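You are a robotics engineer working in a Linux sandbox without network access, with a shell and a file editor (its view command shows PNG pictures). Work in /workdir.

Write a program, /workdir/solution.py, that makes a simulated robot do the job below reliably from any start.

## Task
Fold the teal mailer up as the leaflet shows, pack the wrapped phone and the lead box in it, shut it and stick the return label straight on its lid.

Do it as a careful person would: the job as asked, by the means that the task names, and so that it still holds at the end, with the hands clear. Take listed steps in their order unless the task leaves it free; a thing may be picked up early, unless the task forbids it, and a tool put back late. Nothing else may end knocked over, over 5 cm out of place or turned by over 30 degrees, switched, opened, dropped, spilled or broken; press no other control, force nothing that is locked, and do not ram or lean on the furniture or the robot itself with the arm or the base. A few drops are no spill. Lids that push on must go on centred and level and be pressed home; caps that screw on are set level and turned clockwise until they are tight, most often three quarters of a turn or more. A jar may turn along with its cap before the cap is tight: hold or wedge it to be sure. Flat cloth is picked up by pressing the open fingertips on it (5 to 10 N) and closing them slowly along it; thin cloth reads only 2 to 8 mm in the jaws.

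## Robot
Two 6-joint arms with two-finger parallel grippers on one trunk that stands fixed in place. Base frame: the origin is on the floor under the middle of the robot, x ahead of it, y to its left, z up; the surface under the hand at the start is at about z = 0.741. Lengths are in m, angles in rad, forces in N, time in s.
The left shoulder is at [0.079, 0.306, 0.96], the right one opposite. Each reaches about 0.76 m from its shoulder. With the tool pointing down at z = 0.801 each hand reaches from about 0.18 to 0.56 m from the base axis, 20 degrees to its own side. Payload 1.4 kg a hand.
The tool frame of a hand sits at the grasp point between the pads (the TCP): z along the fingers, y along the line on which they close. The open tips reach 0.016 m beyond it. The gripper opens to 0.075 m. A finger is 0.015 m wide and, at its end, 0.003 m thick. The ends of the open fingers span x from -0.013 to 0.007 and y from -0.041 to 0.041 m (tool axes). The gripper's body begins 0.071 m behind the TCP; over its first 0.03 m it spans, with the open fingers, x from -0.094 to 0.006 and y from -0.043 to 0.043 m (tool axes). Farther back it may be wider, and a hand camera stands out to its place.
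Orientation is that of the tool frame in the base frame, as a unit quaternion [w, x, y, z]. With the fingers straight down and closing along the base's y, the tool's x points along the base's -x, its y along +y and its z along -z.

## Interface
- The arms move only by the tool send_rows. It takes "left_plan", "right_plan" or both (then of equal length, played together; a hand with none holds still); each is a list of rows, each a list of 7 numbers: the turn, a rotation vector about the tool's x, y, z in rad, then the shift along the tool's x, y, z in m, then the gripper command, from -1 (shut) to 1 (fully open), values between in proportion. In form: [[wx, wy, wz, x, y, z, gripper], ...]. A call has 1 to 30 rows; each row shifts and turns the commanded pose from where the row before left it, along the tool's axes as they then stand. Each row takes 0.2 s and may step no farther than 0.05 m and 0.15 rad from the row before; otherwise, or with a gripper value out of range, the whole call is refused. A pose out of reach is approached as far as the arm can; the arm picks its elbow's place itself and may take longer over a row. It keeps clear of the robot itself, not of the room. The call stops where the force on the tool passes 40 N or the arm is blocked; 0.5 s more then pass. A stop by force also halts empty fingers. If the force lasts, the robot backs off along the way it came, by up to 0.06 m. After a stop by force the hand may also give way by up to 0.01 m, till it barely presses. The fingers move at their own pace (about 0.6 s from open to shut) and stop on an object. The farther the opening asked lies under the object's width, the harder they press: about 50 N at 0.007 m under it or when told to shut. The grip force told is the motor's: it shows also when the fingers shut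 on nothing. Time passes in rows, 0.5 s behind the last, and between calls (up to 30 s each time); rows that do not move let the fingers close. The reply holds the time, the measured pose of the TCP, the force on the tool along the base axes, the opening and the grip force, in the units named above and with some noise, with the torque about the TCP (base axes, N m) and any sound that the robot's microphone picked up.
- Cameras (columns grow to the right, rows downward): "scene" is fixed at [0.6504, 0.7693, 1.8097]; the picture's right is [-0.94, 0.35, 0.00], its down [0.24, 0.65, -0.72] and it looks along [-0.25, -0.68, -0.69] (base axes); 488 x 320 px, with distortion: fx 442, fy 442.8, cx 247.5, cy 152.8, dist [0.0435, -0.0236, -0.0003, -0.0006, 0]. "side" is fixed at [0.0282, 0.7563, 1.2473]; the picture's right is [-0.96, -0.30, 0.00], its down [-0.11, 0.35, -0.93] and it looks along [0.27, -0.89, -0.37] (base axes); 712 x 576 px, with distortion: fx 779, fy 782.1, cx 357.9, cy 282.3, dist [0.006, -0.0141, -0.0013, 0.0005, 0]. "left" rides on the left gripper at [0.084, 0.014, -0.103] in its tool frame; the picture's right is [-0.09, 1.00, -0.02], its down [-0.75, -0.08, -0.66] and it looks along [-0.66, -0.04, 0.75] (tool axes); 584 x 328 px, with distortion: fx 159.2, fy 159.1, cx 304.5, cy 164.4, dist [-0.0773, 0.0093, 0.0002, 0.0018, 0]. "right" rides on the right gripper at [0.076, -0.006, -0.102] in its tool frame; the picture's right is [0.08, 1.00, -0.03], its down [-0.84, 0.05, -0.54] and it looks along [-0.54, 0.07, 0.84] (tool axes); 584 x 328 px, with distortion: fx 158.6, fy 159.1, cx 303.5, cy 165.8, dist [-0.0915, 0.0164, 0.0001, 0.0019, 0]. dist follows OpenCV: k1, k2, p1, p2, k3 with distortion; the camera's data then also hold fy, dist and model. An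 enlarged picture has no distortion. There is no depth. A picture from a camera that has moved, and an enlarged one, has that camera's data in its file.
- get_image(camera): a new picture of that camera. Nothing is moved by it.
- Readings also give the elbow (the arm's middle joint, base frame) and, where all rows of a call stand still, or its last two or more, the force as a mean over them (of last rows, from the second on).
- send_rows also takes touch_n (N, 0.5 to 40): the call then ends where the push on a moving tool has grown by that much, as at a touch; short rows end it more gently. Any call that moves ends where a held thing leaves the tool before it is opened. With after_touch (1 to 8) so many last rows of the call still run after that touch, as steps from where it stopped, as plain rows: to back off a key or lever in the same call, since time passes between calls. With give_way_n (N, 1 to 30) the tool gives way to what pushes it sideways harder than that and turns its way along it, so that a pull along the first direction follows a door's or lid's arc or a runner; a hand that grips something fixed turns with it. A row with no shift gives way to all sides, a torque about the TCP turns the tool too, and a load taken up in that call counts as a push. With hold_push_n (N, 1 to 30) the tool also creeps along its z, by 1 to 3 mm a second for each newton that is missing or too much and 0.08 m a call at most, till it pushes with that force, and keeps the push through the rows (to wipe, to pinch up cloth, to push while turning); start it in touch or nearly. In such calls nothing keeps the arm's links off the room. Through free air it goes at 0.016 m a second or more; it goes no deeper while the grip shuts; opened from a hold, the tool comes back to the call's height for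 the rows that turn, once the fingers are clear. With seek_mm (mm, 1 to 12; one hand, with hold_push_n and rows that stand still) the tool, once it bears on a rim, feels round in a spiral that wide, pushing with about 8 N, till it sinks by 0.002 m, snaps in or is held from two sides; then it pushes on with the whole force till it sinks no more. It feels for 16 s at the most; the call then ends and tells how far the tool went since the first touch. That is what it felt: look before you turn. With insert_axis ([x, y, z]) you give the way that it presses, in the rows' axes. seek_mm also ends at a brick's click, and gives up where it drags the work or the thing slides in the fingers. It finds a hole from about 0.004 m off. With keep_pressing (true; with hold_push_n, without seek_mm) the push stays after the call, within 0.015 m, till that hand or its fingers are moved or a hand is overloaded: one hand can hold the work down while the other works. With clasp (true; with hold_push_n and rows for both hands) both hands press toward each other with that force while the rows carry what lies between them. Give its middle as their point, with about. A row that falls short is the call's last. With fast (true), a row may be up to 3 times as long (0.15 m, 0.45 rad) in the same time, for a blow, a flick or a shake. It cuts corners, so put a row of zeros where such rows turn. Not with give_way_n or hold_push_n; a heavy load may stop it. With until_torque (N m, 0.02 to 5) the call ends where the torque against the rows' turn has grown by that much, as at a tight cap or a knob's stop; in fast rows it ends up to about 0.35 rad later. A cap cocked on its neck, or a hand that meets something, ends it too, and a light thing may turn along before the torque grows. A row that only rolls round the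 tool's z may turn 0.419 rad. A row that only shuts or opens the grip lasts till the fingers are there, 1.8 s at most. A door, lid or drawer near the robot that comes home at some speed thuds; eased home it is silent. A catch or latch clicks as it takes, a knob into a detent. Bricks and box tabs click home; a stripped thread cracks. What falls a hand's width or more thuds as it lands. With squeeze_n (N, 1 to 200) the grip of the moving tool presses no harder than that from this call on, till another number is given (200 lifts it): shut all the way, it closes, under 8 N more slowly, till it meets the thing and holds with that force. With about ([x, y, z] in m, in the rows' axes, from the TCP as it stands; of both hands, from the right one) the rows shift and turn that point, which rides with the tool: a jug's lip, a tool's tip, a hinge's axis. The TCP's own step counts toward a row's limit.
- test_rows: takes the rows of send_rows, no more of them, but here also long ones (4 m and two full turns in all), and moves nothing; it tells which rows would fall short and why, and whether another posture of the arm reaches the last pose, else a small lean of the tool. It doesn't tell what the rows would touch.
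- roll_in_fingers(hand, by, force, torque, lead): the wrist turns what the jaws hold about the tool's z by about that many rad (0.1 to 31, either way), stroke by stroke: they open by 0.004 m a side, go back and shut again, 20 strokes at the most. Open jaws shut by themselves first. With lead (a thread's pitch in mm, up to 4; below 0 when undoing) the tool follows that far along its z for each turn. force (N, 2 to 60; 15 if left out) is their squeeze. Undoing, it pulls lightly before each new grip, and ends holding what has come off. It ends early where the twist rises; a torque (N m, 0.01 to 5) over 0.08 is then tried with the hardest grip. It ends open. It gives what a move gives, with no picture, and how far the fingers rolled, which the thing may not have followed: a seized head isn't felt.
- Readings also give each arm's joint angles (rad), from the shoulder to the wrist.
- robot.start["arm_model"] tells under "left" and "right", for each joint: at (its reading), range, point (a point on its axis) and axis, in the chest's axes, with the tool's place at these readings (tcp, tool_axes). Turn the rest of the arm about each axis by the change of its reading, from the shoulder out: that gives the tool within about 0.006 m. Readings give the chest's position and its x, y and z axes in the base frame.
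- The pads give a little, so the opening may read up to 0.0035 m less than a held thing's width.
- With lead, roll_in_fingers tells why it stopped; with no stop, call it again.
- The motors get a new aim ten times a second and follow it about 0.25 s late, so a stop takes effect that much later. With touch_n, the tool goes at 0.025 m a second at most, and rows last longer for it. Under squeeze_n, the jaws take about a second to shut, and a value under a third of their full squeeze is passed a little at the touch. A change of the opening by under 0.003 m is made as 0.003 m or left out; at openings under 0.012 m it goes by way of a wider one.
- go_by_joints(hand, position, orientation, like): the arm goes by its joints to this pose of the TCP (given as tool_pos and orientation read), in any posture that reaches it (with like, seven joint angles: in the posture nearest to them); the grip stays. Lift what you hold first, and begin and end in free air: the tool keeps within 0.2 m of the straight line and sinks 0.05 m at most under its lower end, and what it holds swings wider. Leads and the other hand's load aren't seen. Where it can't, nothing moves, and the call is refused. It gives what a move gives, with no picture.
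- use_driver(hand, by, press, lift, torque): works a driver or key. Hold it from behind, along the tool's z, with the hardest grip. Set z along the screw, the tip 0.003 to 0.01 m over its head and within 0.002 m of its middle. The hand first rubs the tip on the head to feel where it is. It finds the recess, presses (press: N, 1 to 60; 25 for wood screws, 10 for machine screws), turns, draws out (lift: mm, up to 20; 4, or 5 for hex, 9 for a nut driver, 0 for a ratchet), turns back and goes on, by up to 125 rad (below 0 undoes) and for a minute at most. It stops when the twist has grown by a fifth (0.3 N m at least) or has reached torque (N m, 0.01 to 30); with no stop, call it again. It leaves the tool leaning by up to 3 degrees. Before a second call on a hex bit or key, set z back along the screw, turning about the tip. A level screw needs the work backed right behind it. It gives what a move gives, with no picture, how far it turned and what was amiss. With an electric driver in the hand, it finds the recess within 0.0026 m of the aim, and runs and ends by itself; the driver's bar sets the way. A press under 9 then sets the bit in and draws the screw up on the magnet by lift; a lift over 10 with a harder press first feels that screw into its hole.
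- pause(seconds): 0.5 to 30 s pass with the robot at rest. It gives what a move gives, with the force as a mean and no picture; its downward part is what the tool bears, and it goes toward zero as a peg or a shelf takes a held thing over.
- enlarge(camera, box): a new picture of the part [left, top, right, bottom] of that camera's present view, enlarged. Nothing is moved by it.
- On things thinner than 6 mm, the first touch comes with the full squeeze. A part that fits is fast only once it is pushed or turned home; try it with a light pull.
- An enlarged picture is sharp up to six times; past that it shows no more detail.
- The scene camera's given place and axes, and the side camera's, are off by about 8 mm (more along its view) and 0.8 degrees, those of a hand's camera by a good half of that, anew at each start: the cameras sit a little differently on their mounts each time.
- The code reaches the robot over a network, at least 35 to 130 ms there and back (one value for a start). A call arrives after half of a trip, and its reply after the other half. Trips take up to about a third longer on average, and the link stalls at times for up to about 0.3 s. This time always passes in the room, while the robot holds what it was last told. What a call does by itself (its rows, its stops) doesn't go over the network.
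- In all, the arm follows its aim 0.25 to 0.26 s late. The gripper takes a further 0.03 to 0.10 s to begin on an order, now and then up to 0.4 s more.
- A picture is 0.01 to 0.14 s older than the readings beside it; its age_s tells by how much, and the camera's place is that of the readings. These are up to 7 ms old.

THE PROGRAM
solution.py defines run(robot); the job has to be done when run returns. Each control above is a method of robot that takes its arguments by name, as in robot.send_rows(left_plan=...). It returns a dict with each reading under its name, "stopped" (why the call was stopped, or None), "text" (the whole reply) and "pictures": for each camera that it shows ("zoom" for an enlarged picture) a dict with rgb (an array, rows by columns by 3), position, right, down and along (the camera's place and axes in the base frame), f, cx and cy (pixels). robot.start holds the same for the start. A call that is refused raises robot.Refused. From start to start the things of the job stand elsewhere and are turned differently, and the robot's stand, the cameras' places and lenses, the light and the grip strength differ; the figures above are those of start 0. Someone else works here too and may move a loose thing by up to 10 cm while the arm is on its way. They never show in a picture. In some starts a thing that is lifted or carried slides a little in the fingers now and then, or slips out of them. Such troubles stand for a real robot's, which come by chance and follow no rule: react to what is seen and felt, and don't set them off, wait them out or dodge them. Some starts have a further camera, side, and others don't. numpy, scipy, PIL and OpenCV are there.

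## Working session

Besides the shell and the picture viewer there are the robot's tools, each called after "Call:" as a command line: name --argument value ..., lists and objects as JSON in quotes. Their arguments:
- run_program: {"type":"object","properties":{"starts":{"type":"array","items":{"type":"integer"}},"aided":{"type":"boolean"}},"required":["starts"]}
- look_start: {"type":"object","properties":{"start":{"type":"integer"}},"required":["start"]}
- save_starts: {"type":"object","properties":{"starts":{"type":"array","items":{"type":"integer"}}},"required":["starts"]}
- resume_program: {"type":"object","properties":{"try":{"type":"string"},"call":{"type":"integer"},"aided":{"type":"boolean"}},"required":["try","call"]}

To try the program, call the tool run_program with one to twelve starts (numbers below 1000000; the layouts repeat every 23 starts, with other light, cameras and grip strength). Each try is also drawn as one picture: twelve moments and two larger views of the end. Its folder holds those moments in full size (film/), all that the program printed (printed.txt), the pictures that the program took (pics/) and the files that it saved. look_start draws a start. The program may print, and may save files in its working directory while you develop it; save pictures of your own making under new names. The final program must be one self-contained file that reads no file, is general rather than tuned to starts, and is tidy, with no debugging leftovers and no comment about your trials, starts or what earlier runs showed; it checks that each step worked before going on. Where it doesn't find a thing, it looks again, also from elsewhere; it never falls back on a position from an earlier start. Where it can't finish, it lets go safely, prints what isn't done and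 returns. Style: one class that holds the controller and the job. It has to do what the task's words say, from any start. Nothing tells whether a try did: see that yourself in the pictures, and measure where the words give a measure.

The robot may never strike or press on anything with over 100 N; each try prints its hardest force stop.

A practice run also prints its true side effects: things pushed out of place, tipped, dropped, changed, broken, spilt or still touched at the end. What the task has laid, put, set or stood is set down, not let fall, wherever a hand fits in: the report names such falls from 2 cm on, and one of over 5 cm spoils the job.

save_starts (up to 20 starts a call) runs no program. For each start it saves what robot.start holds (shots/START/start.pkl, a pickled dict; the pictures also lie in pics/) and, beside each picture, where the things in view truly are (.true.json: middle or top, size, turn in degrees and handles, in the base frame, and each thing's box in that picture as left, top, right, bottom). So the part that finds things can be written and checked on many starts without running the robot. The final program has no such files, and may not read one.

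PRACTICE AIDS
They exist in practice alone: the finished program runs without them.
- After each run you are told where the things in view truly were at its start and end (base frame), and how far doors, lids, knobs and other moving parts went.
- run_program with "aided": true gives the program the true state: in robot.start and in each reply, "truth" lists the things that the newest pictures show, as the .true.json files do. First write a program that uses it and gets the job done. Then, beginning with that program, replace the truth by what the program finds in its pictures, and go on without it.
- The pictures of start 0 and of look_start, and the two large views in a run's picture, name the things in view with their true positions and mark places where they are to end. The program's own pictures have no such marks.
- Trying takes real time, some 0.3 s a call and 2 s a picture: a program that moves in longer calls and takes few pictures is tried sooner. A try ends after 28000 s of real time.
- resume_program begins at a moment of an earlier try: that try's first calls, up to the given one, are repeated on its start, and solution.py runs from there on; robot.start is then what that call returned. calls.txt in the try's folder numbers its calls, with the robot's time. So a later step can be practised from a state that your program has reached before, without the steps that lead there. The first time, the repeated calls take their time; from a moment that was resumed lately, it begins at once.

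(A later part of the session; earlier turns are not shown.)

```bash
cd /workdir/src; cat c_see.py d_things.py
```

```text
    # ------------------------------------------------------------ sight

    @staticmethod
    def camera_pose(picture):
        return pose(1e3 * np.array(picture["position"]), squared([picture[k] for k in ("right", "down", "along")]))

    def eye(self, hand):
        arm = self.arms[hand]
        return self.tip(hand) @ arm.mount @ twist(arm.errors[4])

    def view(self, hand, points=None, corner=None):
        """An undistorted picture from a hand's camera, enlarged to hold the given points or one corner."""
        f, centre, size = self.arms[hand].lens
        middle, half = size / 2, size / 2
        if corner is not None:
            middle, half = size * (0.5 + 0.24 * np.array(corner)), 0.26 * size
        if points is not None:
            seen = apply(inv(self.eye(hand)), points)
            pixels = np.clip(f * seen[:, :2] / np.maximum(seen[:, 2:], 10) + centre, 0, size)
            half = size * np.clip(((np.ptp(pixels, axis=0) / 2 + 12) / size).max(), 0.1, 0.5)
            middle = np.clip((pixels.min(0) + pixels.max(0)) / 2, half, size - half)
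        box = np.round(np.r_[middle - half, middle + half]).astype(int).tolist()
        picture = self.robot.enlarge(camera=hand, box=box)["pictures"]["zoom"]
        rgb = cv2.GaussianBlur(picture["rgb"].astype(np.float32), (0, 0), 0.7)
        return View(self.eye(hand), picture["f"], np.array([picture["cx"], picture["cy"]]), rgb, *self.find_teal(rgb))

    @staticmethod
    def find_teal(rgb):
        """How teal each pixel is, and its vote for being card: 1, -1, or 0 where it is too dark to tell."""
        hue = np.log((rgb[..., 1:].mean(2) + 8) / (rgb[..., 0] + 8))
        card = hue > 0.55 * np.median(np.r_[0.5, hue[hue > 0.25]])
        dark = rgb[..., 1] < 0.8 * np.median(np.r_[80, rgb[card, 1]])
        return rgb @ np.float32([-1.25, 0.5, 0.5]), np.float32(np.where(card, 1, dark - 1.0))

    @staticmethod
    def project(view, points):
        seen = apply(inv(view.pose), points)
        return view.f * seen[..., :2] / np.maximum(seen[..., 2:], 1) + view.centre

    @staticmethod
    def sample(image, pixels, outside=np.nan):
        """An image's values at an array of pixels."""
        grid = np.float32(pixels).reshape(-1, pixels.shape[-2], 2)
        values = cv2.remap(image, grid, None, cv2.INTER_LINEAR, borderValue=(outside,) * 3)
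        return values.reshape(pixels.shape[:-1] + image.shape[2:])

    def outline(self, names=NAMES, box=None, folds=None):
        """Points along the edges of some of the mailer's panels."""
        chosen = np.isin(EDGES.panel, [NAMES.index(name) for name in names])
        frames = ((self.box if box is None else box) @ panel_frames(self.folds if folds is None else folds))
        frames = frames[EDGES.panel[chosen]]
        return np.einsum("nij,nj->ni", frames[:, :3, :3], EDGES.place[chosen]) + frames[:, :3, 3]

    def visible_edges(self, view, box, folds):
        """The edge points that a view should show: places, pixels, outward normals there, panels."""
        frames = box @ panel_frames(folds)
        back = inv(frames)
        eyes = (back @ view.pose[:, 3])[:, :3]
        face = np.sign(eyes[EDGES.panel, 2])
        bent = np.array([folds[name] for name in NAMES])[EDGES.hinge] > 35
        broad = abs(eyes[EDGES.panel, 2]) > 0.15 * norm(eyes[EDGES.panel] - EDGES.place, axis=1)
        keep = broad & ((EDGES.hinge == 0) | bent & (face < 0))
        panel = EDGES.panel[keep]
        axes = frames[panel, :3, :3]
        place, tangent, outward = (np.einsum("nij,nj->ni", axes, vectors[keep])
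                                   for vectors in (EDGES.place, EDGES.tangent, EDGES.outward))
        place += frames[panel, :3, 3] + CARD * face[keep, None] * axes[:, :, 2]
        local = place @ back[:, :3, :3].transpose(0, 2, 1) + back[:, None, :3, 3]
        share = eyes[:, None, 2] / (eyes[:, None, 2] - local[..., 2] + 1e-9)
        pierced = panel_at(eyes[:, None] + share[..., None] * (local - eyes[:, None]))
        hidden = ((share > 0) & (share < 0.997) & (pierced == np.arange(len(NAMES))[:, None])).any(0)
        pixel = self.project(view, place)
        normal = (self.project(view, place + tangent) - pixel)[:, ::-1] * (1, -1)
        normal *= np.sign(((self.project(view, place + outward) - pixel) * normal).sum(1))[:, None]
        normal /= norm(normal, axis=1)[:, None] + 1e-9
        keep = ~hidden & (pixel > 3).all(1) & (pixel < np.array(view.teal.shape[::-1]) - 4).all(1)
        return place[keep], pixel[keep], normal[keep], panel[keep]

    def edge_strength(self, view, pixel, normal, reach):
        """How much the picture looks like a teal panel's edge at offsets along the normals."""
        offsets = np.arange(-reach - 2, reach + 2.01, 0.5)
        line = pixel[:, None] + offsets[:, None] * normal[:, None]
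        aside = normal[:, None, ::-1] * (1.5, -1.5)
        teal = sum(self.sample(view.teal, line + k * aside) for k in (-1, 0, 1)) / 3
        inside = teal[:, :-8]
        drop = (teal[:, 2:-6] + teal[:, 3:-5] - teal[:, 5:-3] - teal[:, 6:-2]) / 2
        strength = np.nan_to_num(np.maximum(drop, -0.5 * drop))
        return offsets[4:-4], strength, np.nan_to_num(inside)

    def fit(self, views, box, folds, hinges=(), slack=(15, 15, 1, 0.002, 0.002, 0.1), reaches=(16, 10, 6, 4, 3)):
        """Pull the mailer's pose and some of its folds onto the edges in the views."""
        spread = np.r_[slack, [10] * len(hinges)]
        total, folds = np.zeros(len(spread)), dict(folds)
        result = SimpleNamespace(box=box, folds=folds, count=0, share=0, information=None)
        for reach in reaches:
            matches = [self.match_edges(view, box, folds, hinges, reach) for view in views]
            slope, miss, found = (np.concatenate(part) for part in zip(*matches))
            if found.sum() < 15:
                return result
            step = np.zeros(len(spread))
            for width in (1, 0.5, 0.25, 0.2):
                weight = found / (1 + ((miss - slope @ step) / (width * reach)) ** 2) ** 2
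                information = slope.T @ (slope * weight[:, None])
                step = np.linalg.solve(information + np.diag(spread ** -2.0),
                                       slope.T @ (weight * miss) - total / spread ** 2)
            total += step
            box = box @ twist(step)
            for name, change in zip(hinges, step[6:]):
                folds[name] += change
        close = found & (abs(miss - slope @ step) < 1.5)
        return SimpleNamespace(box=box, folds=folds, count=close.sum(), share=close.mean(), information=information)

    def match_edges(self, view, box, folds, hinges, reach):
        """For each visible edge point: its pixel's rates of change, the offset of its edge, whether one was found."""
        place, pixel, normal, panel = self.visible_edges(view, box, folds)
        if not len(place):
            return np.zeros((0, 6 + len(hinges))), np.zeros(0), np.zeros(0, bool)
        offsets, strength, inside = self.edge_strength(view, pixel, normal, reach)
        peak = (strength[:, 1:-1] >= strength[:, :-2]) & (strength[:, 1:-1] > strength[:, 2:])
        contrast = (strength / (abs(inside) + 15) * (inside > 6))[:, 1:-1] * peak
        best = (np.minimum(contrast, 0.3) * (1 - 0.5 * abs(offsets[1:-1]) / reach)).argmax(1)
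        rows = np.arange(len(best))
        before, top, after = (strength[rows, best + k] for k in range(3))
        miss = offsets[best + 1] + np.clip(0.25 * (before - after) / np.minimum(before - 2 * top + after, -1e-6), -1, 1)
        motions = [np.broadcast_to(axis, place.shape) for axis in box[:3, :3].T]
        motions += [np.cross(axis, place - box[:3, 3]) for axis in box[:3, :3].T]
        frames = box @ panel_frames(folds)
        for name in hinges:
            index, (_, hinge, outward, _) = NAMES.index(name), PANELS[name]
            axis = np.radians(frames[index, :3, :3] @ (outward[1], -outward[0], 0))
            motions.append(np.cross(axis, place - apply(frames[index], (*hinge, 0))) * CARRIES[index, panel, None])
        moved = self.project(view, place + 1e-4 * np.array(motions))
        return 1e4 * ((moved - pixel) * normal).sum(2).T, miss, contrast[rows, best] > 0.07

    def search(self, views, box, reach, turn):
        """The place near a pose where the mailer, folded as it is, best covers the teal in the views."""
        grid = np.array(list(product(np.arange(-205, 210, 15), np.arange(-110, 280, 15), [0])), float)
        grid = grid[panel_at(grid) < 255]
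        frames = panel_frames(self.folds)[panel_at(grid)]
        skin = np.einsum("nij,nj->ni", frames[:, :3, :3], grid) + frames[:, :3, 3]
        for _ in range(3):
            shifts = np.array(list(product(*[np.linspace(-reach, reach, 13)] * 2, [0])))
            options = []
            for angle in np.linspace(-turn, turn, 11):
                turned = box @ pose(axes=rz(angle))
                points = apply(turned, skin) + shifts[:, None]
                cover = sum(self.sample(view.vote, self.project(view, points), 0).mean(1) for view in views)
                options.append((cover.max(), pose(shifts[cover.argmax()]) @ turned))
            box = max(options, key=lambda option: option[0])[1]
            reach, turn = reach / 4, turn / 3.5
        return box

    def cover(self, views, box, folds):
        """The teal area within the mailer's outline in the views, less the area that is not teal."""
        frames, area = box @ panel_frames(folds), 0
        corners = [apply(frame, np.c_[panel.outline, np.zeros(len(panel.outline))])
                   for frame, panel in zip(frames, PANELS.values())]
        for view in views:
            shape = np.zeros(view.vote[::2, ::2].shape, np.float32)
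            for points in corners:
                cv2.fillPoly(shape, [np.int32(4 * self.project(view, points).clip(-3e3, 3e3))], 1, shift=3)
            area += (shape * view.vote[::2, ::2]).sum() * (2 * norm((view.pose - box)[:3, 3]) / view.f) ** 2
        return area

    def support(self, views, box, folds):
        """How well the views agree with a state of the mailer, by its outline and its edges."""
        score = self.cover(views, box, folds) / 1000
        for view in views:
            _, pixel, normal, _ = self.visible_edges(view, box, folds)
            if len(pixel):
                _, strength, inside = self.edge_strength(view, pixel, normal, 3)
                contrast = (strength / (abs(inside) + 15) * (inside > 6)).max(1)
                score += (np.minimum(contrast, 0.2) - 0.07 * abs(self.sample(view.vote, pixel, 0))).sum()
        return score

    def scan(self, views, name):
        """The fold of one hinge that the views support best."""
        angles = np.arange(-50, 140, 3.0)
        scores = [self.support(views, self.box, {**self.folds, name: angle}) for angle in angles]
        scores = np.convolve(scores, [0.25, 0.5, 0.25], "valid") - abs(angles[1:-1] - self.folds[name]) / 100
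        return angles[1 + scores.argmax()]

    def look(self, *names, hands=HANDS):
        """Find the mailer and its folds anew; the named hinges are searched over their whole range."""
        points = np.vstack([self.outline(folds={**self.folds, **dict.fromkeys(names, angle)}) for angle in (0, 90)])
        return self.interpret([self.view(hand, points) for hand in hands], names)

    def interpret(self, views, names):
        def refit(box, reaches=(16, 10, 6, 4, 3)):
            return self.fit(views, box, self.folds, [name for name in free if self.folds[name]], reaches=reaches)

        free = [name for name in NAMES[1:] if name not in self.locked]
        found = refit(self.box)
        if found.share < 0.5:
            moved = refit(self.search(views, self.box, 110, 30))
            found = max(found, moved, key=lambda state: self.support(views, state.box, state.folds))
        self.box, self.folds = self.level(found.box), found.folds
        for name in [*names, *free]:
            covers = [self.cover(views, self.box, {**self.folds, name: angle})
                      for angle in (self.folds[name], *range(-45, 130, 15))]
            if max(covers) > covers[0] + 700 or name in names:
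                self.folds[name] = self.scan(views, name)
                found = refit(self.box, (8, 5, 3))
                self.box, self.folds = self.level(found.box), found.folds
                names = [other for other in names if other != name]
        return found

    def level(self, box):
        return pose((*box[:2, 3], self.box[2, 3]), rz(heading(box)))

    # ------------------------------------------------------------ calibration

    def sight_blank(self, hand, guess):
        """The flat blank's pose as one hand's camera sees it, with what is needed to calibrate by it."""
        view = self.view(hand, apply(guess, 1.25 * EDGES.place))
        slack = (50, 50, 50, 0.1, 0.1, 0.2)
        found = self.fit([view], guess, self.folds, slack=slack, reaches=(30, 20, 12, 8, 5, 3, 3))
        if found.share < 0.6:
            again = self.fit([view], self.search([view], guess, 130, 40), self.folds, slack=slack,
                             reaches=(30, 20, 12, 8, 5, 3, 3))
            found = max(found, again, key=lambda result: result.count)
        if found.count < 100 or found.share < 0.45:
            return None
        joints = self.read_joints(hand)
        noise = 0.3 * inv(found.information) + np.diag([0.3] * 3 + [0.001] * 3) ** 2
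        return SimpleNamespace(box=found.box, seen=inv(view.pose) @ found.box, joints=joints,
                               terms=self.error_terms(hand, joints, self.arms[hand].sense),
                               weight=np.linalg.cholesky(inv(noise)).T)

    def fit_errors(self, hand, sights):
        """The arm's errors and the blank's pose that explain the sights best, and each sight's misfit."""
        arm = self.arms[hand]

        def unpack(x):
            return x[:30].reshape(5, 6) * ERROR_SIZE, self.box @ twist(x[30:] * (50, 50, 50, 0.003, 0.003, 0.2))

        def misfits(x):
            errors, box = unpack(x)
            mount = arm.mount @ twist(errors[4])
            eyes = [self.chain(hand, s.joints + (errors[:4] * s.terms).sum(0))[0] @ mount for s in sights]
            return np.array([s.weight @ untwist(inv(eye @ s.seen) @ box) for eye, s in zip(eyes, sights)])

        x = np.zeros(36)
        for loss in ("linear", "soft_l1"):
            x = least_squares(lambda x: np.r_[misfits(x).ravel(), x], x, loss=loss, f_scale=3, max_nfev=6).x
        return (*unpack(x), np.sqrt((misfits(x) ** 2).mean(1)))

    def calibrate(self):
        """Find the blank, and each arm's errors from views of it in many postures."""
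        self.move_both({hand: [self.rest_pose(hand)] for hand in HANDS}, 200)
        self.box = self.search([self.view(hand) for hand in HANDS], self.box, 240, 70)
        postures = [(130, 60, 150, 20, 0, 0), (190, 20, 75, 10, 0, 30), (60, 40, 110, -5, 5, 0),
                    (0, 70, 130, 10, 30, -15), (70, 110, 150, 35, 25, 10), (60, 50, 100, 55, 10, 0),
                    (150, 70, 80, 50, -15, 20), (60, 70, 140, 35, -20, 70), (120, 60, 90, 10, 0, 95),
                    (40, 40, 150, 10, 30, 80), (110, 20, 90, 25, 45, 60), (170, 60, 170, 25, 10, 40)]
        blanks = {}
        for hand in HANDS:
            sign, sights = SIDE[hand], []
            anchor = np.array([np.clip(self.box[0, 3], 320, 420), np.clip(self.box[1, 3], -80, 30), self.box[2, 3]])
            for k, (u, v, w, out, back, roll) in enumerate(postures):
                axes = rz(-90) @ ry(sign * out) @ rx(back) @ rz(sign * roll) @ DOWN
                goal = pose(anchor + (v, -sign * u, w), axes)
                self.move(hand, Aim(goal, 0), goal, speed=200)
                sight = self.sight_blank(hand, sights[-1].box if sights else self.box)
                sights += [sight] if sight else []
            self.park(hand)
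            self.arms[hand].errors, blanks[hand], misfit = self.fit_errors(hand, sights)
            self.note("cal", hand, len(sights), misfit.round(1), untwist(blanks[hand]).round(3))
        middle = blend(blanks["left"], blanks["right"], 0.5)
        self.box = pose(middle[:3, 3], rz(heading(middle)))
        for hand, arm in self.arms.items():
            arm.base = self.box @ inv(blanks[hand])
            arm.goal = self.tip(hand, arm.joints)


    # ------------------------------------------------------------ loose things

    def spot(self, views, thing, around, half):
        """Poses of whatever looks like a thing's top, in a square around a point at that height."""
        steps = np.arange(-half, half + 1.0)
        grid = np.dstack([*np.meshgrid(steps, steps), np.zeros((len(steps),) * 2)]) + around
        rgb = np.max([self.sample(view.rgb, self.project(view, grid), 0) for view in views], axis=0)
        rgb = cv2.GaussianBlur(rgb, (0, 0), 0.7)
        mask = cv2.morphologyEx(thing.mark(rgb), cv2.MORPH_OPEN, np.ones((3, 3), np.uint8))
        found = []
        for contour in cv2.findContours(mask, cv2.RETR_LIST, cv2.CHAIN_APPROX_SIMPLE)[0]:
            middle, size, angle = cv2.minAreaRect(contour)
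            misfit = (abs(np.sort(size)[::-1] - thing.mark_size) / np.sqrt(thing.mark_size)).max()
            if misfit < 1.7 and -cv2.contourArea(contour, True) > 0.55 * np.prod(size):
                place = around + np.r_[np.subtract(middle, half), 0]
                found.append((misfit, pose(place, rz(angle + 90 * (size[1] > size[0])))))
        return [top for _, top in sorted(found, key=lambda pair: pair[0])]

    def survey(self, hand, things):
        """Look from one place after another till each thing has shown twice at the same spot."""
        sightings = {thing: [] for thing in things}
        for looker, (x, y, height, out, back, roll) in product((hand, OTHER[hand]), LOOKOUTS):
            sign, table = SIDE[looker], self.box[2, 3] - CARD
            axes = rz(-90) @ ry(sign * out) @ rx(back) @ rz(sign * roll) @ DOWN
            self.fly(looker, Aim(pose((x, -sign * y, table + height), axes), OPEN), height)
            views = [self.view(looker, corner=corner) for corner in product((-1, 1), repeat=2)]
            for thing, before in list(sightings.items()):
                found = self.spot(views, thing, np.array([500, -sign * 230, table + thing.size[2]]), 340)
                again = [top for top in found if any(norm((top - old)[:2, 3]) < 14 for old in before)]
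                before += found
                if again:
                    self.places[thing] = again[0]
                    del sightings[thing]
            if not sightings:
                return
        raise Unfinished("the " + " and the ".join(thing.name for thing in sightings) + " could not be found")

    def check_place(self, hand, thing):
        """Look closely at where a thing was; its shift since then, or None if it is gone."""
        old = self.places[thing]
        view = self.view(hand, apply(old, lattice((-100, -80, 0), (100, 80, 0), 100)))
        found = self.spot([view], thing, old[:3, 3], 150)
        if not found:
            return None
        turn = wrap(heading(found[0]) - heading(old), 180)
        self.places[thing] = pose(found[0][:3, 3], rz(heading(old) + turn))
        return norm((found[0] - old)[:2, 3]) + abs(turn)

    def plan_grasp(self, thing, goal):
        """The best way to carry a thing: its cost, the hand's pose against the thing, and the thing's last pose."""
        top, options = self.places[thing], []
        other = LEAD_BOX if thing is PHONE else PHONE
        for flip, pitch, tilt in product((0, 180), (0, -15, 15, -30, 30), (0, -10, 10)):
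            grasp = pose((0, 0, 5 + abs(tilt) / 3 - thing.size[2]), rz(flip) @ rx(180 + tilt) @ ry(pitch))
            cost = self.shortfall("left", top @ grasp) + abs(pitch) / 30 + abs(tilt) / 5
            if cost < 12:
                for end in (goal, goal @ pose(axes=rz(180))):
                    options.append((cost + self.shortfall("left", end @ grasp), grasp, end))
        shifted = [(cost + abs(shift) / 20, pose((shift, 0, 0)) @ grasp, end)
                   for cost, grasp, end in options for shift in (0, -15, 15, -28, 28)]
        cramped = [max(0, 8 - clearance(self.bulk(Aim(top @ grasp, thing.size[1] + 17)), self.places[other], other.size))
                   for _, grasp, _ in shifted]
        return min([(cost + tight / 2, *rest) for (cost, *rest), tight in zip(shifted, cramped)],
                   key=lambda option: option[0], default=(np.inf, None, None))

    def pull_nearer(self, thing):
        """Draw a thing that lies too far away toward the shoulder, with the fingertips on its top."""
        top = self.places[thing]
        away = (top[:3, 3] - self.arms["left"].points[0]) * (1, 1, 0)
        bearing = np.degrees(np.arctan2(away[1], away[0]))
        spots = [pose(top[:3, 3], rz(bearing - 90) @ rx(lean) @ rz(-90) @ DOWN) for lean in range(20, 60, 5)]
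        spot = min(spots, key=lambda frame: round(self.shortfall("left", raised(frame, 30))))
        shift = pose(-away / norm(away) * np.clip(norm(away) - 470, 50, 130))
        self.fly("left", Aim(raised(spot, 25), 0), 70)
        self.move("left", spot, Aim(spot, 0, (0, 0, -7)), Aim(shift @ spot, 0, (0, 0, -7)), shift @ spot,
                  raised(shift @ spot, 60), speed=50)
        self.survey("left", [thing])

    def holds(self, hand, thing):
        return abs(self.opening(hand) - thing.size[1]) < 11

    def carry(self, thing, goal, height, slant=np.eye(4)):
        """Take a thing to a pose with the left hand, its underside passing at a height; False if that failed."""
        hand, wide = "left", thing.size[1] + 17
        for _ in range(3):
            _, grasp, end = self.plan_grasp(thing, goal)
            if grasp is None:
                self.pull_nearer(thing)
                return False
            self.fly(hand, Aim(self.places[thing] @ grasp @ pose((0, 0, -70)), OPEN), height + 50)
            shift = self.check_place(hand, thing)
            if shift is None:
                self.survey(hand, [thing])
            elif shift < 20:
                break
        top = self.places[thing]
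        self.move(hand, Aim(raised(top @ grasp, 30), wide))
        self.settle(hand, 2)
        self.move(hand, top @ grasp, speed=50)
        self.squeeze(hand, thing.squeeze, thing.size[1] - 18)
        self.wait(0.5)
        self.note('grasp', thing.name, untwist(grasp), self.opening(hand))
        level = self.box[2, 3] + height + thing.size[2]
        path = [raised(frame @ grasp, level - frame[2, 3]) for frame in (top, slant @ end)]
        held = self.holds(hand, thing) and self.move(hand, *path, speed=120) and self.holds(hand, thing)
        if held:
            self.settle(hand, 2)
            held = self.move(hand, end @ grasp, speed=60) and self.holds(hand, thing)
        self.release(hand, min(OPEN, self.opening(hand) + 8 if held else wide))
        self.move(hand, raised(slant @ self.arms[hand].goal, 80))
        self.grip(hand, OPEN)
        self.places[thing] = pose(end[:3, 3], rz(heading(end)))
        if not held or self.check_place(hand, thing) is None:
            self.survey(hand, [thing])
            return False
        return True

    def clear_away(self):
        """Set the phone and the lead box down to the left of where the mailer will be folded."""
        self.survey("left", [PHONE, LEAD_BOX])
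        front, left = np.clip(self.box[0, 3] - 70, 310, 420), self.work[1, 3] + 280
        spots = lattice((front, left + 75, self.box[2, 3] - CARD), (front + 100, left + 175, self.box[2, 3] - CARD), 20)
        for _ in range(7):
            plans = []
            for thing, other in ((PHONE, LEAD_BOX), (LEAD_BOX, PHONE)):
                top = self.places[thing]
                if footprint(top, thing.size)[:, 1].min() < left - 10 or top[0, 3] > 560:
                    goals = [pose(spot + (0, 0, thing.size[2]), rz(90)) for spot in spots]
                    taken = np.vstack([footprint(self.places[other], other.size), self.outline()])
                    goal = min(goals, key=lambda goal: 20 * max(0, 35 - clearance(taken, goal, thing.size))
                               + goal[1, 3] + abs(goal[0, 3] - front - 100 * (thing is PHONE)) / 2)
                    plans.append((self.plan_grasp(thing, goal)[0] + top[0, 3] / 200, thing, goal))
            if not plans:
                return
            self.carry(*min(plans, key=lambda plan: plan[0])[1:], 35)
            self.things()
        raise Unfinished("the phone and the lead box could not be moved off the blank")
```

```bash
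cd /workdir/src; cat e_fold.py
```

```text
    # ------------------------------------------------------------ folding

    def ready(self, *hands):
        """Bring hands to where they overlook the mailer."""
        for hand in hands:
            self.fly(hand, self.at(hand, 170, max(-85, 260 - self.box[0, 3]), 140, 15,
                                   np.clip((self.box[0, 3] - 340) / 6, 0, 12), 10), 90)

    def drag(self, goal):
        """Slide the blank to a pose with a hand on each outer wall."""
        for _ in range(4):
            if norm((goal - self.box)[:2, 3]) < 10 and abs(wrap(heading(goal) - heading(self.box))) < 3.5:
                return
            shift, spots = goal @ inv(self.box), {}
            for hand in HANDS:
                options = [self.at(hand, 122, -10, 1, 10, back, roll).pose for roll in (90, 60) for back in (0, 10, 20, 30)]
                spots[hand] = min(options, key=lambda spot: round(
                    sum(self.shortfall(hand, raised(frame, 50)) for frame in (spot, shift @ spot))))
                self.fly(hand, Aim(raised(spots[hand], 20), 0), 90)
            self.move_both({hand: [spots[hand], Aim(spots[hand], 0, (0, 0, -3))] for hand in HANDS}, 40)
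            ends = {hand: shift @ self.tip(hand) for hand in HANDS}
            aims = {hand: shift @ spots[hand] for hand in HANDS}
            for _ in range(3):
                self.move_both({hand: [Aim(aims[hand], 0, (0, 0, -3))] for hand in HANDS}, 40)
                aims = {hand: pose((ends[hand] - self.tip(hand))[:3, 3].clip(-15, 15) * (0.8, 0.8, 0)) @ aims[hand]
                        for hand in HANDS}
            self.move_both({hand: [shift @ spots[hand], raised(shift @ spots[hand], 90)] for hand in HANDS})
            self.box = goal
            self.look()

    def hold(self, hand, u, v, out, back, roll, force, height=80):
        """Press the card onto the table with shut fingers, leaning back farther if the reach asks for it."""
        while back < 45 and self.box[0, 3] + v > 420 and self.shortfall(hand, self.at(hand, u, v, 40, out, back, roll).pose) > 1:
            back += 4
        spot = self.at(hand, u, v, 2, out, back, roll).pose
        self.fly(hand, Aim(raised(spot, 20), 0), height)
        self.move(hand, spot, Aim(spot, 0, (0, 0, -force)), speed=40)

    def let_go(self, hand):
        spot = self.arms[hand].goal
        self.move(hand, spot, raised(spot, 20), speed=60)

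    def bite(self, tilt, angle=32):
        """Turn the flat left wing up by its edge, which sticks to a pad that was seated on the table; the angle reached."""
        hand = "left"

        def pad(turn, beyond, above=0, force=0, press=0):
            reach, height = 82.5 + 50 * cos(turn) + beyond, 50 * sin(turn) + 6 * sin(tilt) + above
            return self.at(hand, reach, 174, height, 8 - 0.4 * turn, tilt, 0, 20, 1, (-force, 0, -press))

        self.fly(hand, pad(0, 6, 10), 30)
        self.settle(hand)
        self.move(hand, pad(0, 6, -1.5), pad(0, 6, -1.5, 0, 3), speed=18)
        self.move(hand, *[pad(0, -3, -1.5, force, 3) for force in (0, 2, 4, 6)], speed=18)
        for force in (8, 10, 12):
            self.where(hand, 'touch', 1)
            if self.box[:3, 0] @ (self.tip(hand) - pad(0, 0).pose)[:3, 3] >= 0:
                break
            self.move(hand, pad(0, -3, -1.5, force, 3))
        self.move(hand, pad(0, -3, -1.5, 5, 4), pad(0, -3, -1.5, 5, 18), pad(0, -3, -1.5, 6, 18))
        self.move(hand, pad(0, -3, 0, 6))
        seat, turn, reached = self.tip(hand)[2, 3], 0, 0
        log=[]
        while turn < angle + 10 and reached < angle - 3:
            turn += np.clip((angle - reached) / 3, 2, 8)
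            self.move(hand, pad(turn, -3, 0, 6), speed=15)
            rise = np.degrees(np.arcsin(np.clip((self.tip(hand)[2, 3] - seat) / 46, 0, 1)))
            log.append('%.0f:%.0f %.0f'%(turn,rise,norm((self.tip(hand) - pad(rise, -3).pose)[:2, 3])))
            if norm((self.tip(hand) - pad(rise, -3).pose)[:2, 3]) > 12:
                break
            reached = rise
        self.move(hand, pad(turn, -3, 0, 3), pad(turn, 0), pad(turn / 2, 14, 12), pad(turn / 2, 24, 12), speed=40)
        self.shot(half=30, p=self.tip(hand)[:3, 3], save=False);self.note(tilt,*log,'rest',self.ang('left lid wing'))
        return reached

    def scoop(self, tilt):
        """Catch the raised edge of the left wing with shut fingers, and roll them in under it."""
        hand, low = "left", 6 * sin(tilt) - 1

        def fingers(u, w, out, force=0, press=0):
            return self.at(hand, u, 174, low + w, out, tilt, push=(-force, 0, -press))

        self.move(hand, fingers(141, 12, 18), speed=60)
        self.settle(hand)
        self.move(hand, fingers(141, 0, 18), fingers(141, 0, 18, 0, 2),
                  *[fingers(131, 0, 18, force, 2) for force in (0, 2, 4, 5)], speed=18)
        self.move(hand, fingers(129, 8, 26, 3), fingers(122, 13, 46), speed=18)
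        self.move(hand, self.at(hand, 114, 172, 10, 60, 20), speed=30)
        self.shot(half=60, p=self.tip(hand)[:3, 3], save=False);self.where(hand, 'scoop')

    def overlap(self, touch, name, angle):
        """How far shut fingers would sink into a panel's outer face, were it folded by an angle, and that way."""
        index = NAMES.index(name)
        frame = self.box @ panel_frames({**self.folds, name: angle})[index]
        points = apply(inv(frame), self.bulk(Aim(touch, 0))[:2 * len(FINGER)])
        return CARD + points[panel_at(points) == index, 2].max(initial=-99), frame[:3, 2]

    def against(self, hand, name, angle, spot, lean):
        """An aim that lays the shut fingers on a panel's outer face, were it folded by an angle."""
        frame = self.box @ panel_frames({**self.folds, name: angle})[NAMES.index(name)]
        touch = pose(apply(frame, (SIDE[hand] * spot[0], spot[1], 0)), self.at(hand, 0, 0, 0, *lean).pose[:3, :3])
        depth, inward = self.overlap(touch, name, angle)
        touch = pose(-depth * inward) @ touch
        return Aim(raised(touch, max(0, self.box[2, 3] + 6 - touch[2, 3])), 0)

    def crease(self, hand, name, finger, start, turn):
        """Fold a panel well over and hold it there, so that it springs back only to about square."""
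        self.move(hand, *[finger(angle) for angle in np.linspace(start, turn, 8)], speed=50)
        aim = turn
        for _ in range(4):
            angles = np.arange(turn + 5, turn - 40, -1)
            felt = next((angle for angle in angles if self.overlap(self.tip(hand), name, angle)[0] > 0), turn - 40)
            if felt > turn - 2 or aim > turn + 28:
                break
            aim += min(1.3 * (turn - felt), 14)
            self.move(hand, finger(aim), speed=50)
        self.wait(3)
        self.shot(save=False);self.where(hand, 'over %.0f' % turn)

    def press_wall(self, hand, name, finger, start, force):
        """Fold a wall over till its ears bear on the sides, and press it on from there."""
        self.move(hand, *[finger(angle) for angle in np.linspace(start, 160, 7)], speed=50)
        push = self.box[:3, :3] @ (0, -0.55 * force * PANELS[name].outward[1], -force)
        self.move(hand, finger(160)._replace(push=push))
        self.wait(3)
        self.shot(save=False);self.where(hand, 'pressed %.0f' % force)
        self.move(hand, finger(160), *[finger(angle) for angle in (135, 110, 85, 70)], speed=70)

    def raise_back_wall(self):
        """Get the left fingers under the lid by way of its wing, and sweep the back wall up."""
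        hand = "left"
        tilt = next((tilt for tilt in range(0, 36, 3)
                     if self.shortfall(hand, self.at(hand, 100, 174, 30, -6, tilt).pose) < 0.5), 36)
        self.hold("right", 60, 175, 20, 15, 0, 16)
        self.fly(hand, self.at(hand, 130, 174, 40, 8, tilt, 0, 20), 70)
        if any(self.bite(tilt) > 20 for _ in range(3)):
            self.scoop(tilt)
            self.let_go("right")
            self.hold("right", -20, -34, 25, 10, 90, 12)
            path = [(70, 168, 9, 62, 20), (70, 155, 22, 69, 14), (70, 130, 42, 72, 6), (70, 105, 56, 72, 0),
                    (70, 80, 60, 72, 0), (70, 55, 52, 68, -2), (70, 25, 40, 64, -4), (70, 63, 48, 66, -2),
                    (70, 100, 30, 68, 3), (165, 100, 50, 55, 12)]
            self.move(hand, *[self.at(hand, *point) for point in path], speed=40)
        self.let_go("right")
        self.ready(*HANDS)
        self.folds["back wall"] = 55
        self.look("back wall", "left lid wing")

    def crease_back_wall(self, force=11):
        hand = "left"

        def finger(angle):
            return self.against(hand, "back wall", angle, (68, np.interp(angle, (85, 160), (103, 110))), (np.interp(angle, (70, 130), (70, 60)), -3, 0))

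        self.hold("right", -22, -92, 5, 38, 90, 12, 50)
        way_in = [self.at(hand, *point) for point in ((180, 60, 80, 40, 10), (165, 108, 42, 60, 10), (70, 105, 30, 62, 5))]
        self.move(hand, *way_in)
        self.move(hand, self.at(hand, 70, 88, 50, 68, 0), speed=50)
        self.press_wall(hand, "back wall", finger, 85, force)
        self.move(hand, *way_in[::-1])
        self.let_go("right")
        self.ready(*HANDS)
        self.folds["back wall"] = 85
        self.look("back wall", "lid")

    def turned(self, aim, point, axes):
        """An aim turned about a point of the mailer's frame."""
        return aim._replace(pose=self.box @ pose(point, axes) @ pose(np.negative(point)) @ inv(self.box) @ aim.pose)

    def raise_front_wall(self):
        """Tip the mailer by the lid's right wing, so that the left fingers get under the front wall."""
        hand, tilt = "left", self.folds["back wall"] - 87

        def wing(u, w, gap, forward=tilt):
            return self.turned(self.at("right", u, 56, w, 45, 0, 90, gap), (0, 56, 0), rx(forward))

        def edge(angle, gap=0, radius=32):
            return self.turned(self.at(hand, 62, -56, radius, 10, 0, 90, gap), (0, -56, 0), rx(90 - angle))

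        def finger(angle):
            return self.against(hand, "front wall", angle, (68, -np.interp(angle, (45, 90), (106, 100))), (42, 20, 90))

        upright = wing(114, 126, 0, 6)
        self.move("right", wing(160, 150, 60), wing(114, 126, 60), wing(114, 126, 13))
        self.squeeze("right", 15)
        self.move("right", upright, self.turned(upright, (138, 0, 0), ry(12)), speed=40)
        self.fly(hand, self.at(hand, 62, -140, 22, 5, 30, 90, 60, -1), 90)
        self.move(hand, self.at(hand, 62, -92, 22, 5, 43, 90, 60, -1), speed=50)
        self.move_both({"right": [upright], hand: [self.at(hand, 62, -88, 23, 5, 43, 90, 30, -1)]}, speed=40)
        self.move(hand, self.at(hand, 62, -88, 21, 5, 43, 90, 13, -1), speed=20)
        self.squeeze(hand, 25)
        self.move_both({"right": [wing(114, 126, 0)], hand: [edge(47)]}, speed=50)
        self.release("right", 60)
        self.move("right", wing(165, 150, 60), speed=70)
        self.move(hand, *[edge(angle) for angle in (65, 85, 105)], speed=50)
        self.move(hand, *[edge(angle) for angle in (85, 65)], speed=50)
        self.release(hand, 30)
        self.move(hand, edge(65, 30, 80), self.at(hand, 90, -120, 90, 30, 20, 90))
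        self.ready(*HANDS)
        self.folds["front wall"] = 50
        self.look("front wall")
        self.hold("right", 0, 22, 42, 10, 90, 12, 100)
        start = self.folds["front wall"] - 12
        self.move(hand, self.at(hand, 90, -125, 90, 42, 20, 90), self.at(hand, 68, -125, 35, 42, 20, 90), finger(start))
        self.press_wall(hand, "front wall", finger, start, 1)
        self.let_go("right")
        self.ready(*HANDS)
        self.folds["front wall"] = 85
        self.look("front wall", "left front ear", "right front ear")

    def fold_ear(self, hand, end, turn=148):
        """Sweep an ear inward, low down and with the very fingertips, so that its wall stays up."""
        name, sign = f"{hand} {end} ear", 1 if end == "back" else -1
        # Along the ear's turn: its angle, the finger's place on the flat blank, and its lean out and back.
        course = np.transpose({"back": [(-15, 129, 82, 50, 26), (50, 129, 70, 50, 26), (90, 129, 68, 48, 28), (140, 129, 67, 30, 38)],
                               "front": [(-15, 131, 72, 48, 24), (50, 130, 68, 52, 20), (90, 129, 68, 53, 16), (140, 129, 67, 52, 15)]}[end])

        def finger(angle):
            u, v, out, back = (np.interp(angle, course[0], values) for values in course[1:])
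            return self.against(hand, name, angle, (u, sign * v), (out, back, 0))

        def beside(aim, outward, upward):
            return Aim(pose(self.box[:3, :3] @ (outward * SIDE[hand], 0, upward)) @ aim.pose, 0)

        start = self.folds[name] - 15
        self.move(hand, beside(finger(start), 35, 40), finger(start))
        self.crease(hand, name, finger, start, turn)
        self.move(hand, *[finger(angle) for angle in np.linspace(turn, 60, 5)[1:]], speed=60)
        self.move(hand, beside(finger(60), 45, 40))
        self.folds[name] = 0.57 * turn

    def wall_grip(self, hand, gap=0, press=0, tip=0, height=3):
        """An aim with the front wall between the fingers, one of which stands on the base; tipped to that side."""
        aim = self.at(hand, 68, -56 - gap / 12, height, 10, 1.5, 90, gap, push=(0, 0, -press))
        return self.turned(aim, (SIDE[hand] * 91, 0, 0), ry(SIDE[hand] * tip))

    def take_front_wall(self, hand):
        self.fly(hand, self.wall_grip(hand, 40, height=25), 80)
        self.move(hand, self.wall_grip(hand, 13, height=6), speed=50)
        self.settle(hand)
        self.squeeze(hand, 3)
        self.move(hand, self.wall_grip(hand), self.wall_grip(hand, press=8), speed=20)
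        self.squeeze(hand, 30)
        self.folds["front wall"] = 88

    def leave_front_wall(self, hand):
        self.move(hand, self.arms[hand].goal)
        self.release(hand, 24)
        self.move(hand, raised(self.arms[hand].goal, 80))

    def fold_ears(self, hand):
        self.take_front_wall(OTHER[hand])
        self.look(hands=[hand])
        for end in ("back", "front"):
            self.fold_ear(hand, end)
        self.ready(hand)
        self.look(f"{hand} back ear", f"{hand} front ear", hands=[hand])

    def straddle(self, hand, outer, bend):
        """The inner finger on a side's inner wall, and the outer finger behind its outer wall, at these folds."""
        out = np.interp(outer + bend, (90, 135, 180, 265), (48, 40, 28, 0))
        u = 91 + 58 * cos(outer) + 40 * cos(outer + bend) - 6 * sin(bend / 2) ** 2
        w = 58 * sin(outer) + 40 * sin(outer + bend) + 3 * sin(bend)
        upto = min(outer, 90)
        gap = min((95 + 58 * cos(upto) - u) / cos(out), ((95 - u) * sin(upto) + w * cos(upto)) / sin(upto + out))
        return self.at(hand, u, -8, w, out, min(40, 12 + (outer + bend) / 7), 0, np.clip(gap, 14 * (bend > 20), OPEN), -1)

    def right_back_wall(self):
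        """Push the back wall upright again after its ears have been folded."""
        hand = "left"
        way_in = [self.at(hand, *point) for point in ((180, 60, 80, 40, 10), (165, 95, 45, 60, 10), (70, 92, 40, 62, 5))]
        self.move(hand, *way_in)
        self.move(hand, self.at(hand, 70, 47, 47, 64, 0), speed=40)
        self.wait(4)
        self.shot(save=False);self.where(hand, 'nudge')
        self.move(hand, *way_in[::-1])
        self.ready(hand)
        self.folds["back wall"] = 87
        self.look("back wall", hands=[hand])

    def fold_side(self, hand):
        """Roll a side over its ears and home, while the other hand holds the front wall."""
        other = OTHER[hand]
        parts = [f"{hand} {part}" for part in ("outer wall", "wall top", "inner wall", "front ear", "back ear")]
        self.move(other, self.wall_grip(other, press=1, tip=11), speed=30)
        self.fly(hand, self.at(hand, 222, -8, 30, 35, 15, 0), 110)
        self.move(hand, self.at(hand, 186, -8, 18, 45, 15, 0), speed=50)
        self.peek('tipped')
        self.move(other, self.wall_grip(other, press=1), self.wall_grip(other, press=10), speed=30)
        self.move(hand, *[self.straddle(hand, outer, 14) for outer in (25, 40, 55, 70, 80)], speed=35)
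        self.move(hand, *[self.straddle(hand, 92, bend) for bend in (15, 35, 55, 75, 90)], speed=35)
        self.wait(0.5);self.see(hand, 'bent', -1);self.checkpoint('bent' + hand[0])
        self.lock_side(hand)
        self.folds.update(dict.fromkeys(parts, 90))
        self.locked.update(parts)
        self.ready(hand)
        self.peek('end')
        self.look(hands=[hand])

    def lock_side(self, hand):
        down = np.array([0, 0, -1.0])
        for bend in (112, 135, 155):
            self.move(hand, self.straddle(hand, 90, bend)._replace(push=2 * down), speed=35)
        self.see(hand, '155', -1)
        self.move(hand, self.at(hand, 91, -4, 26, 0, 38, 0, 13), speed=20)
        self.squeeze(hand, 6)
        self.wait(1);self.see(hand, 'pinch')
        for k in range(6):
            if self.opening(hand) < 8: break
            if k % 2: self.squeeze(hand, 6 + 6 * k); self.wait(1)
            else: self.move(hand, self.at(hand, 91, -4, 28, 14, 38, 0), self.at(hand, 91, -4, 26, 0, 38, 0), speed=20)
            self.see(hand, 'again')
        self.move(hand, self.at(hand, 91, 0, 18, 0, 38, 0, push=12 * down), speed=10)
        self.see(hand, 'down')
        self.move(hand, self.at(hand, 91, -4, 18, 0, 38, 0))
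        self.release(hand, 13)
        self.move(hand, self.at(hand, 91, -4, 22, 0, 38, 0, 50))
        self.fly(hand, self.at(hand, 100, -40, 100, 10, 30, 0, 60), 90)

    def fold_wing(self, hand):
        """Sweep a wing round with one finger, and pinch it toward the lid with the other behind that."""
        def finger(angle, radius=38, gap=None):
            depth = radius * sin(angle)
            gap = gap or max(14, depth + 10)
            aim = self.at(hand, 86 + radius * cos(angle), 58 - min(depth, gap), 112, 52, 0, 90, gap, -1)
            return self.turned(aim, (0, 56, 58), rx(5))

        self.take_front_wall(OTHER[hand])
        self.move(hand, self.at(hand, 165, 20, 120, 45, 5, 90, 14), self.at(hand, 160, 80, 110, 52, 0, 90, 14))
        for steps in ([(-35, 48), (0,)], [(20,), (40,)], [(65,), (90,)], [(110,), (130,)], [(140, 42, 13)]):
            self.move(hand, *[finger(*step) for step in steps], speed=35)
            self.see(hand, str(steps[-1]), -1)
        self.wait(3)
        self.move(hand, finger(140, 42, 50), finger(90, 50, 70), finger(45, 75, 70), speed=50)
        self.move(hand, self.at(hand, 165, 20, 120, 45, 5, 90, 50))
        self.leave_front_wall(OTHER[hand])
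        self.ready(*HANDS)
        self.folds[hand + " lid wing"] = 90
        self.look("lid", hand + " lid wing")

    def on_tuck(self, lid, tuck, radius, back, gap, finger=0, push=(0, 0, 0)):
        """An aim for the left hand on the tuck flap, were the lid and the flap folded by these angles."""
        v = 56 - 110 * sin(lid) - radius * sin(lid + tuck)
        w = 58 + 110 * cos(lid) + radius * cos(lid + tuck)
        return self.turned(self.at("left", 15, v, w, 30, 0, 90, gap, finger, push), (0, v, w), rx(back))

    def crease_tuck(self):
        """Pinch the tuck flap and bend it over while bearing down, so that the mailer stays put."""
        hand = "left"

        def pinch(lid, tuck, gap=0, radius=25, push=(0, 0, 0)):
            return self.on_tuck(lid, tuck, radius, lid + tuck, gap, 0, push)

        lid = self.folds["lid"] + self.folds["back wall"] - 90
        self.fly(hand, pinch(lid, 0, 50, 70), 240)
        self.move(hand, pinch(lid, 0, 50), pinch(lid, 0, 13), speed=60)
        self.squeeze(hand, 30)
        self.move(hand, pinch(-2, 0, push=(0, 0, -8)), pinch(-6, 25, push=(0, 1.5, -8)), pinch(-9, 50, push=(0, 1.5, -8)), speed=40)
        self.see(hand, '50')
        self.move(hand, pinch(-12, 80, push=(0, 1.5, -8)), pinch(-14, 104, push=(0, 1.5, -8)), speed=40)
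        self.wait(2)
        self.see(hand, '100')
        self.move(hand, pinch(-7, 85, push=(0, 1, -6)), pinch(0, 60), speed=40)
        self.release(hand, 30)
        self.move(hand, pinch(0, 60, 30, 75))
        self.ready(hand)
        self.folds["tuck flap"] = 60
        self.look("lid", "tuck flap")

    def shut_lid(self):
        """Pinch the tuck flap toward the lid, swing both down, let the flap go inside the front wall and press it home."""
        hand = "left"

        def wedge(lid, tuck, back, spare=0, force=2):
            return self.on_tuck(lid, tuck, 37, back, (37 * sin(tuck) + 1.5) / cos(back - lid) + spare, -1, (0, 0, -force))

        lid, tuck = self.folds["lid"] + self.folds["back wall"] - 90, self.folds["tuck flap"]
        self.fly(hand, wedge(lid, tuck - 25, 0, 25, 0), 220)
        self.settle(hand)
        self.move(hand, wedge(lid, tuck, 0, 12, 1), wedge(8, 85, -3, 5, 2), wedge(16, 95, -6, 2, 2), speed=30)
        self.see(hand, '95', -1)
        self.move(hand, wedge(24, 104, -8), speed=30)
        self.see(hand, '104', -1)
        self.move(hand, *[wedge(lid, 110, lid - 33) for lid in (32, 42, 54)], speed=30)
        self.see(hand, 'l54', -1);self.snap('right', self.outline())
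        self.move(hand, *[wedge(lid, 110, lid - 33) for lid in (64, 72)], speed=30)
        self.see(hand, 'l74', 1)

        def press(w, back, gap, force=0):
            return self.turned(self.at(hand, 15, -15, w, 30, 0, 90, gap, 1, (0, 0, -force)), (0, -15, w), rx(back))

        self.move(hand, press(79, 22, 42, 2), press(77, 0, 48, 2), press(76, 0, 70, 2), speed=30)
        self.see(hand, 'open', 1)
        self.move(hand, press(60, 0, 70, 2), speed=20)
        self.see(hand, 'down', 1)
        for f in (6,):
            self.move(hand, press(58, 0, 70, f), speed=20)
            self.see(hand, 'press', 1)
        self.let_go(hand);self.ready(hand);self.wait(3)
        self.see(hand, 'free', 1);self.wait(30);self.peek();self.wait(30);self.peek()
```

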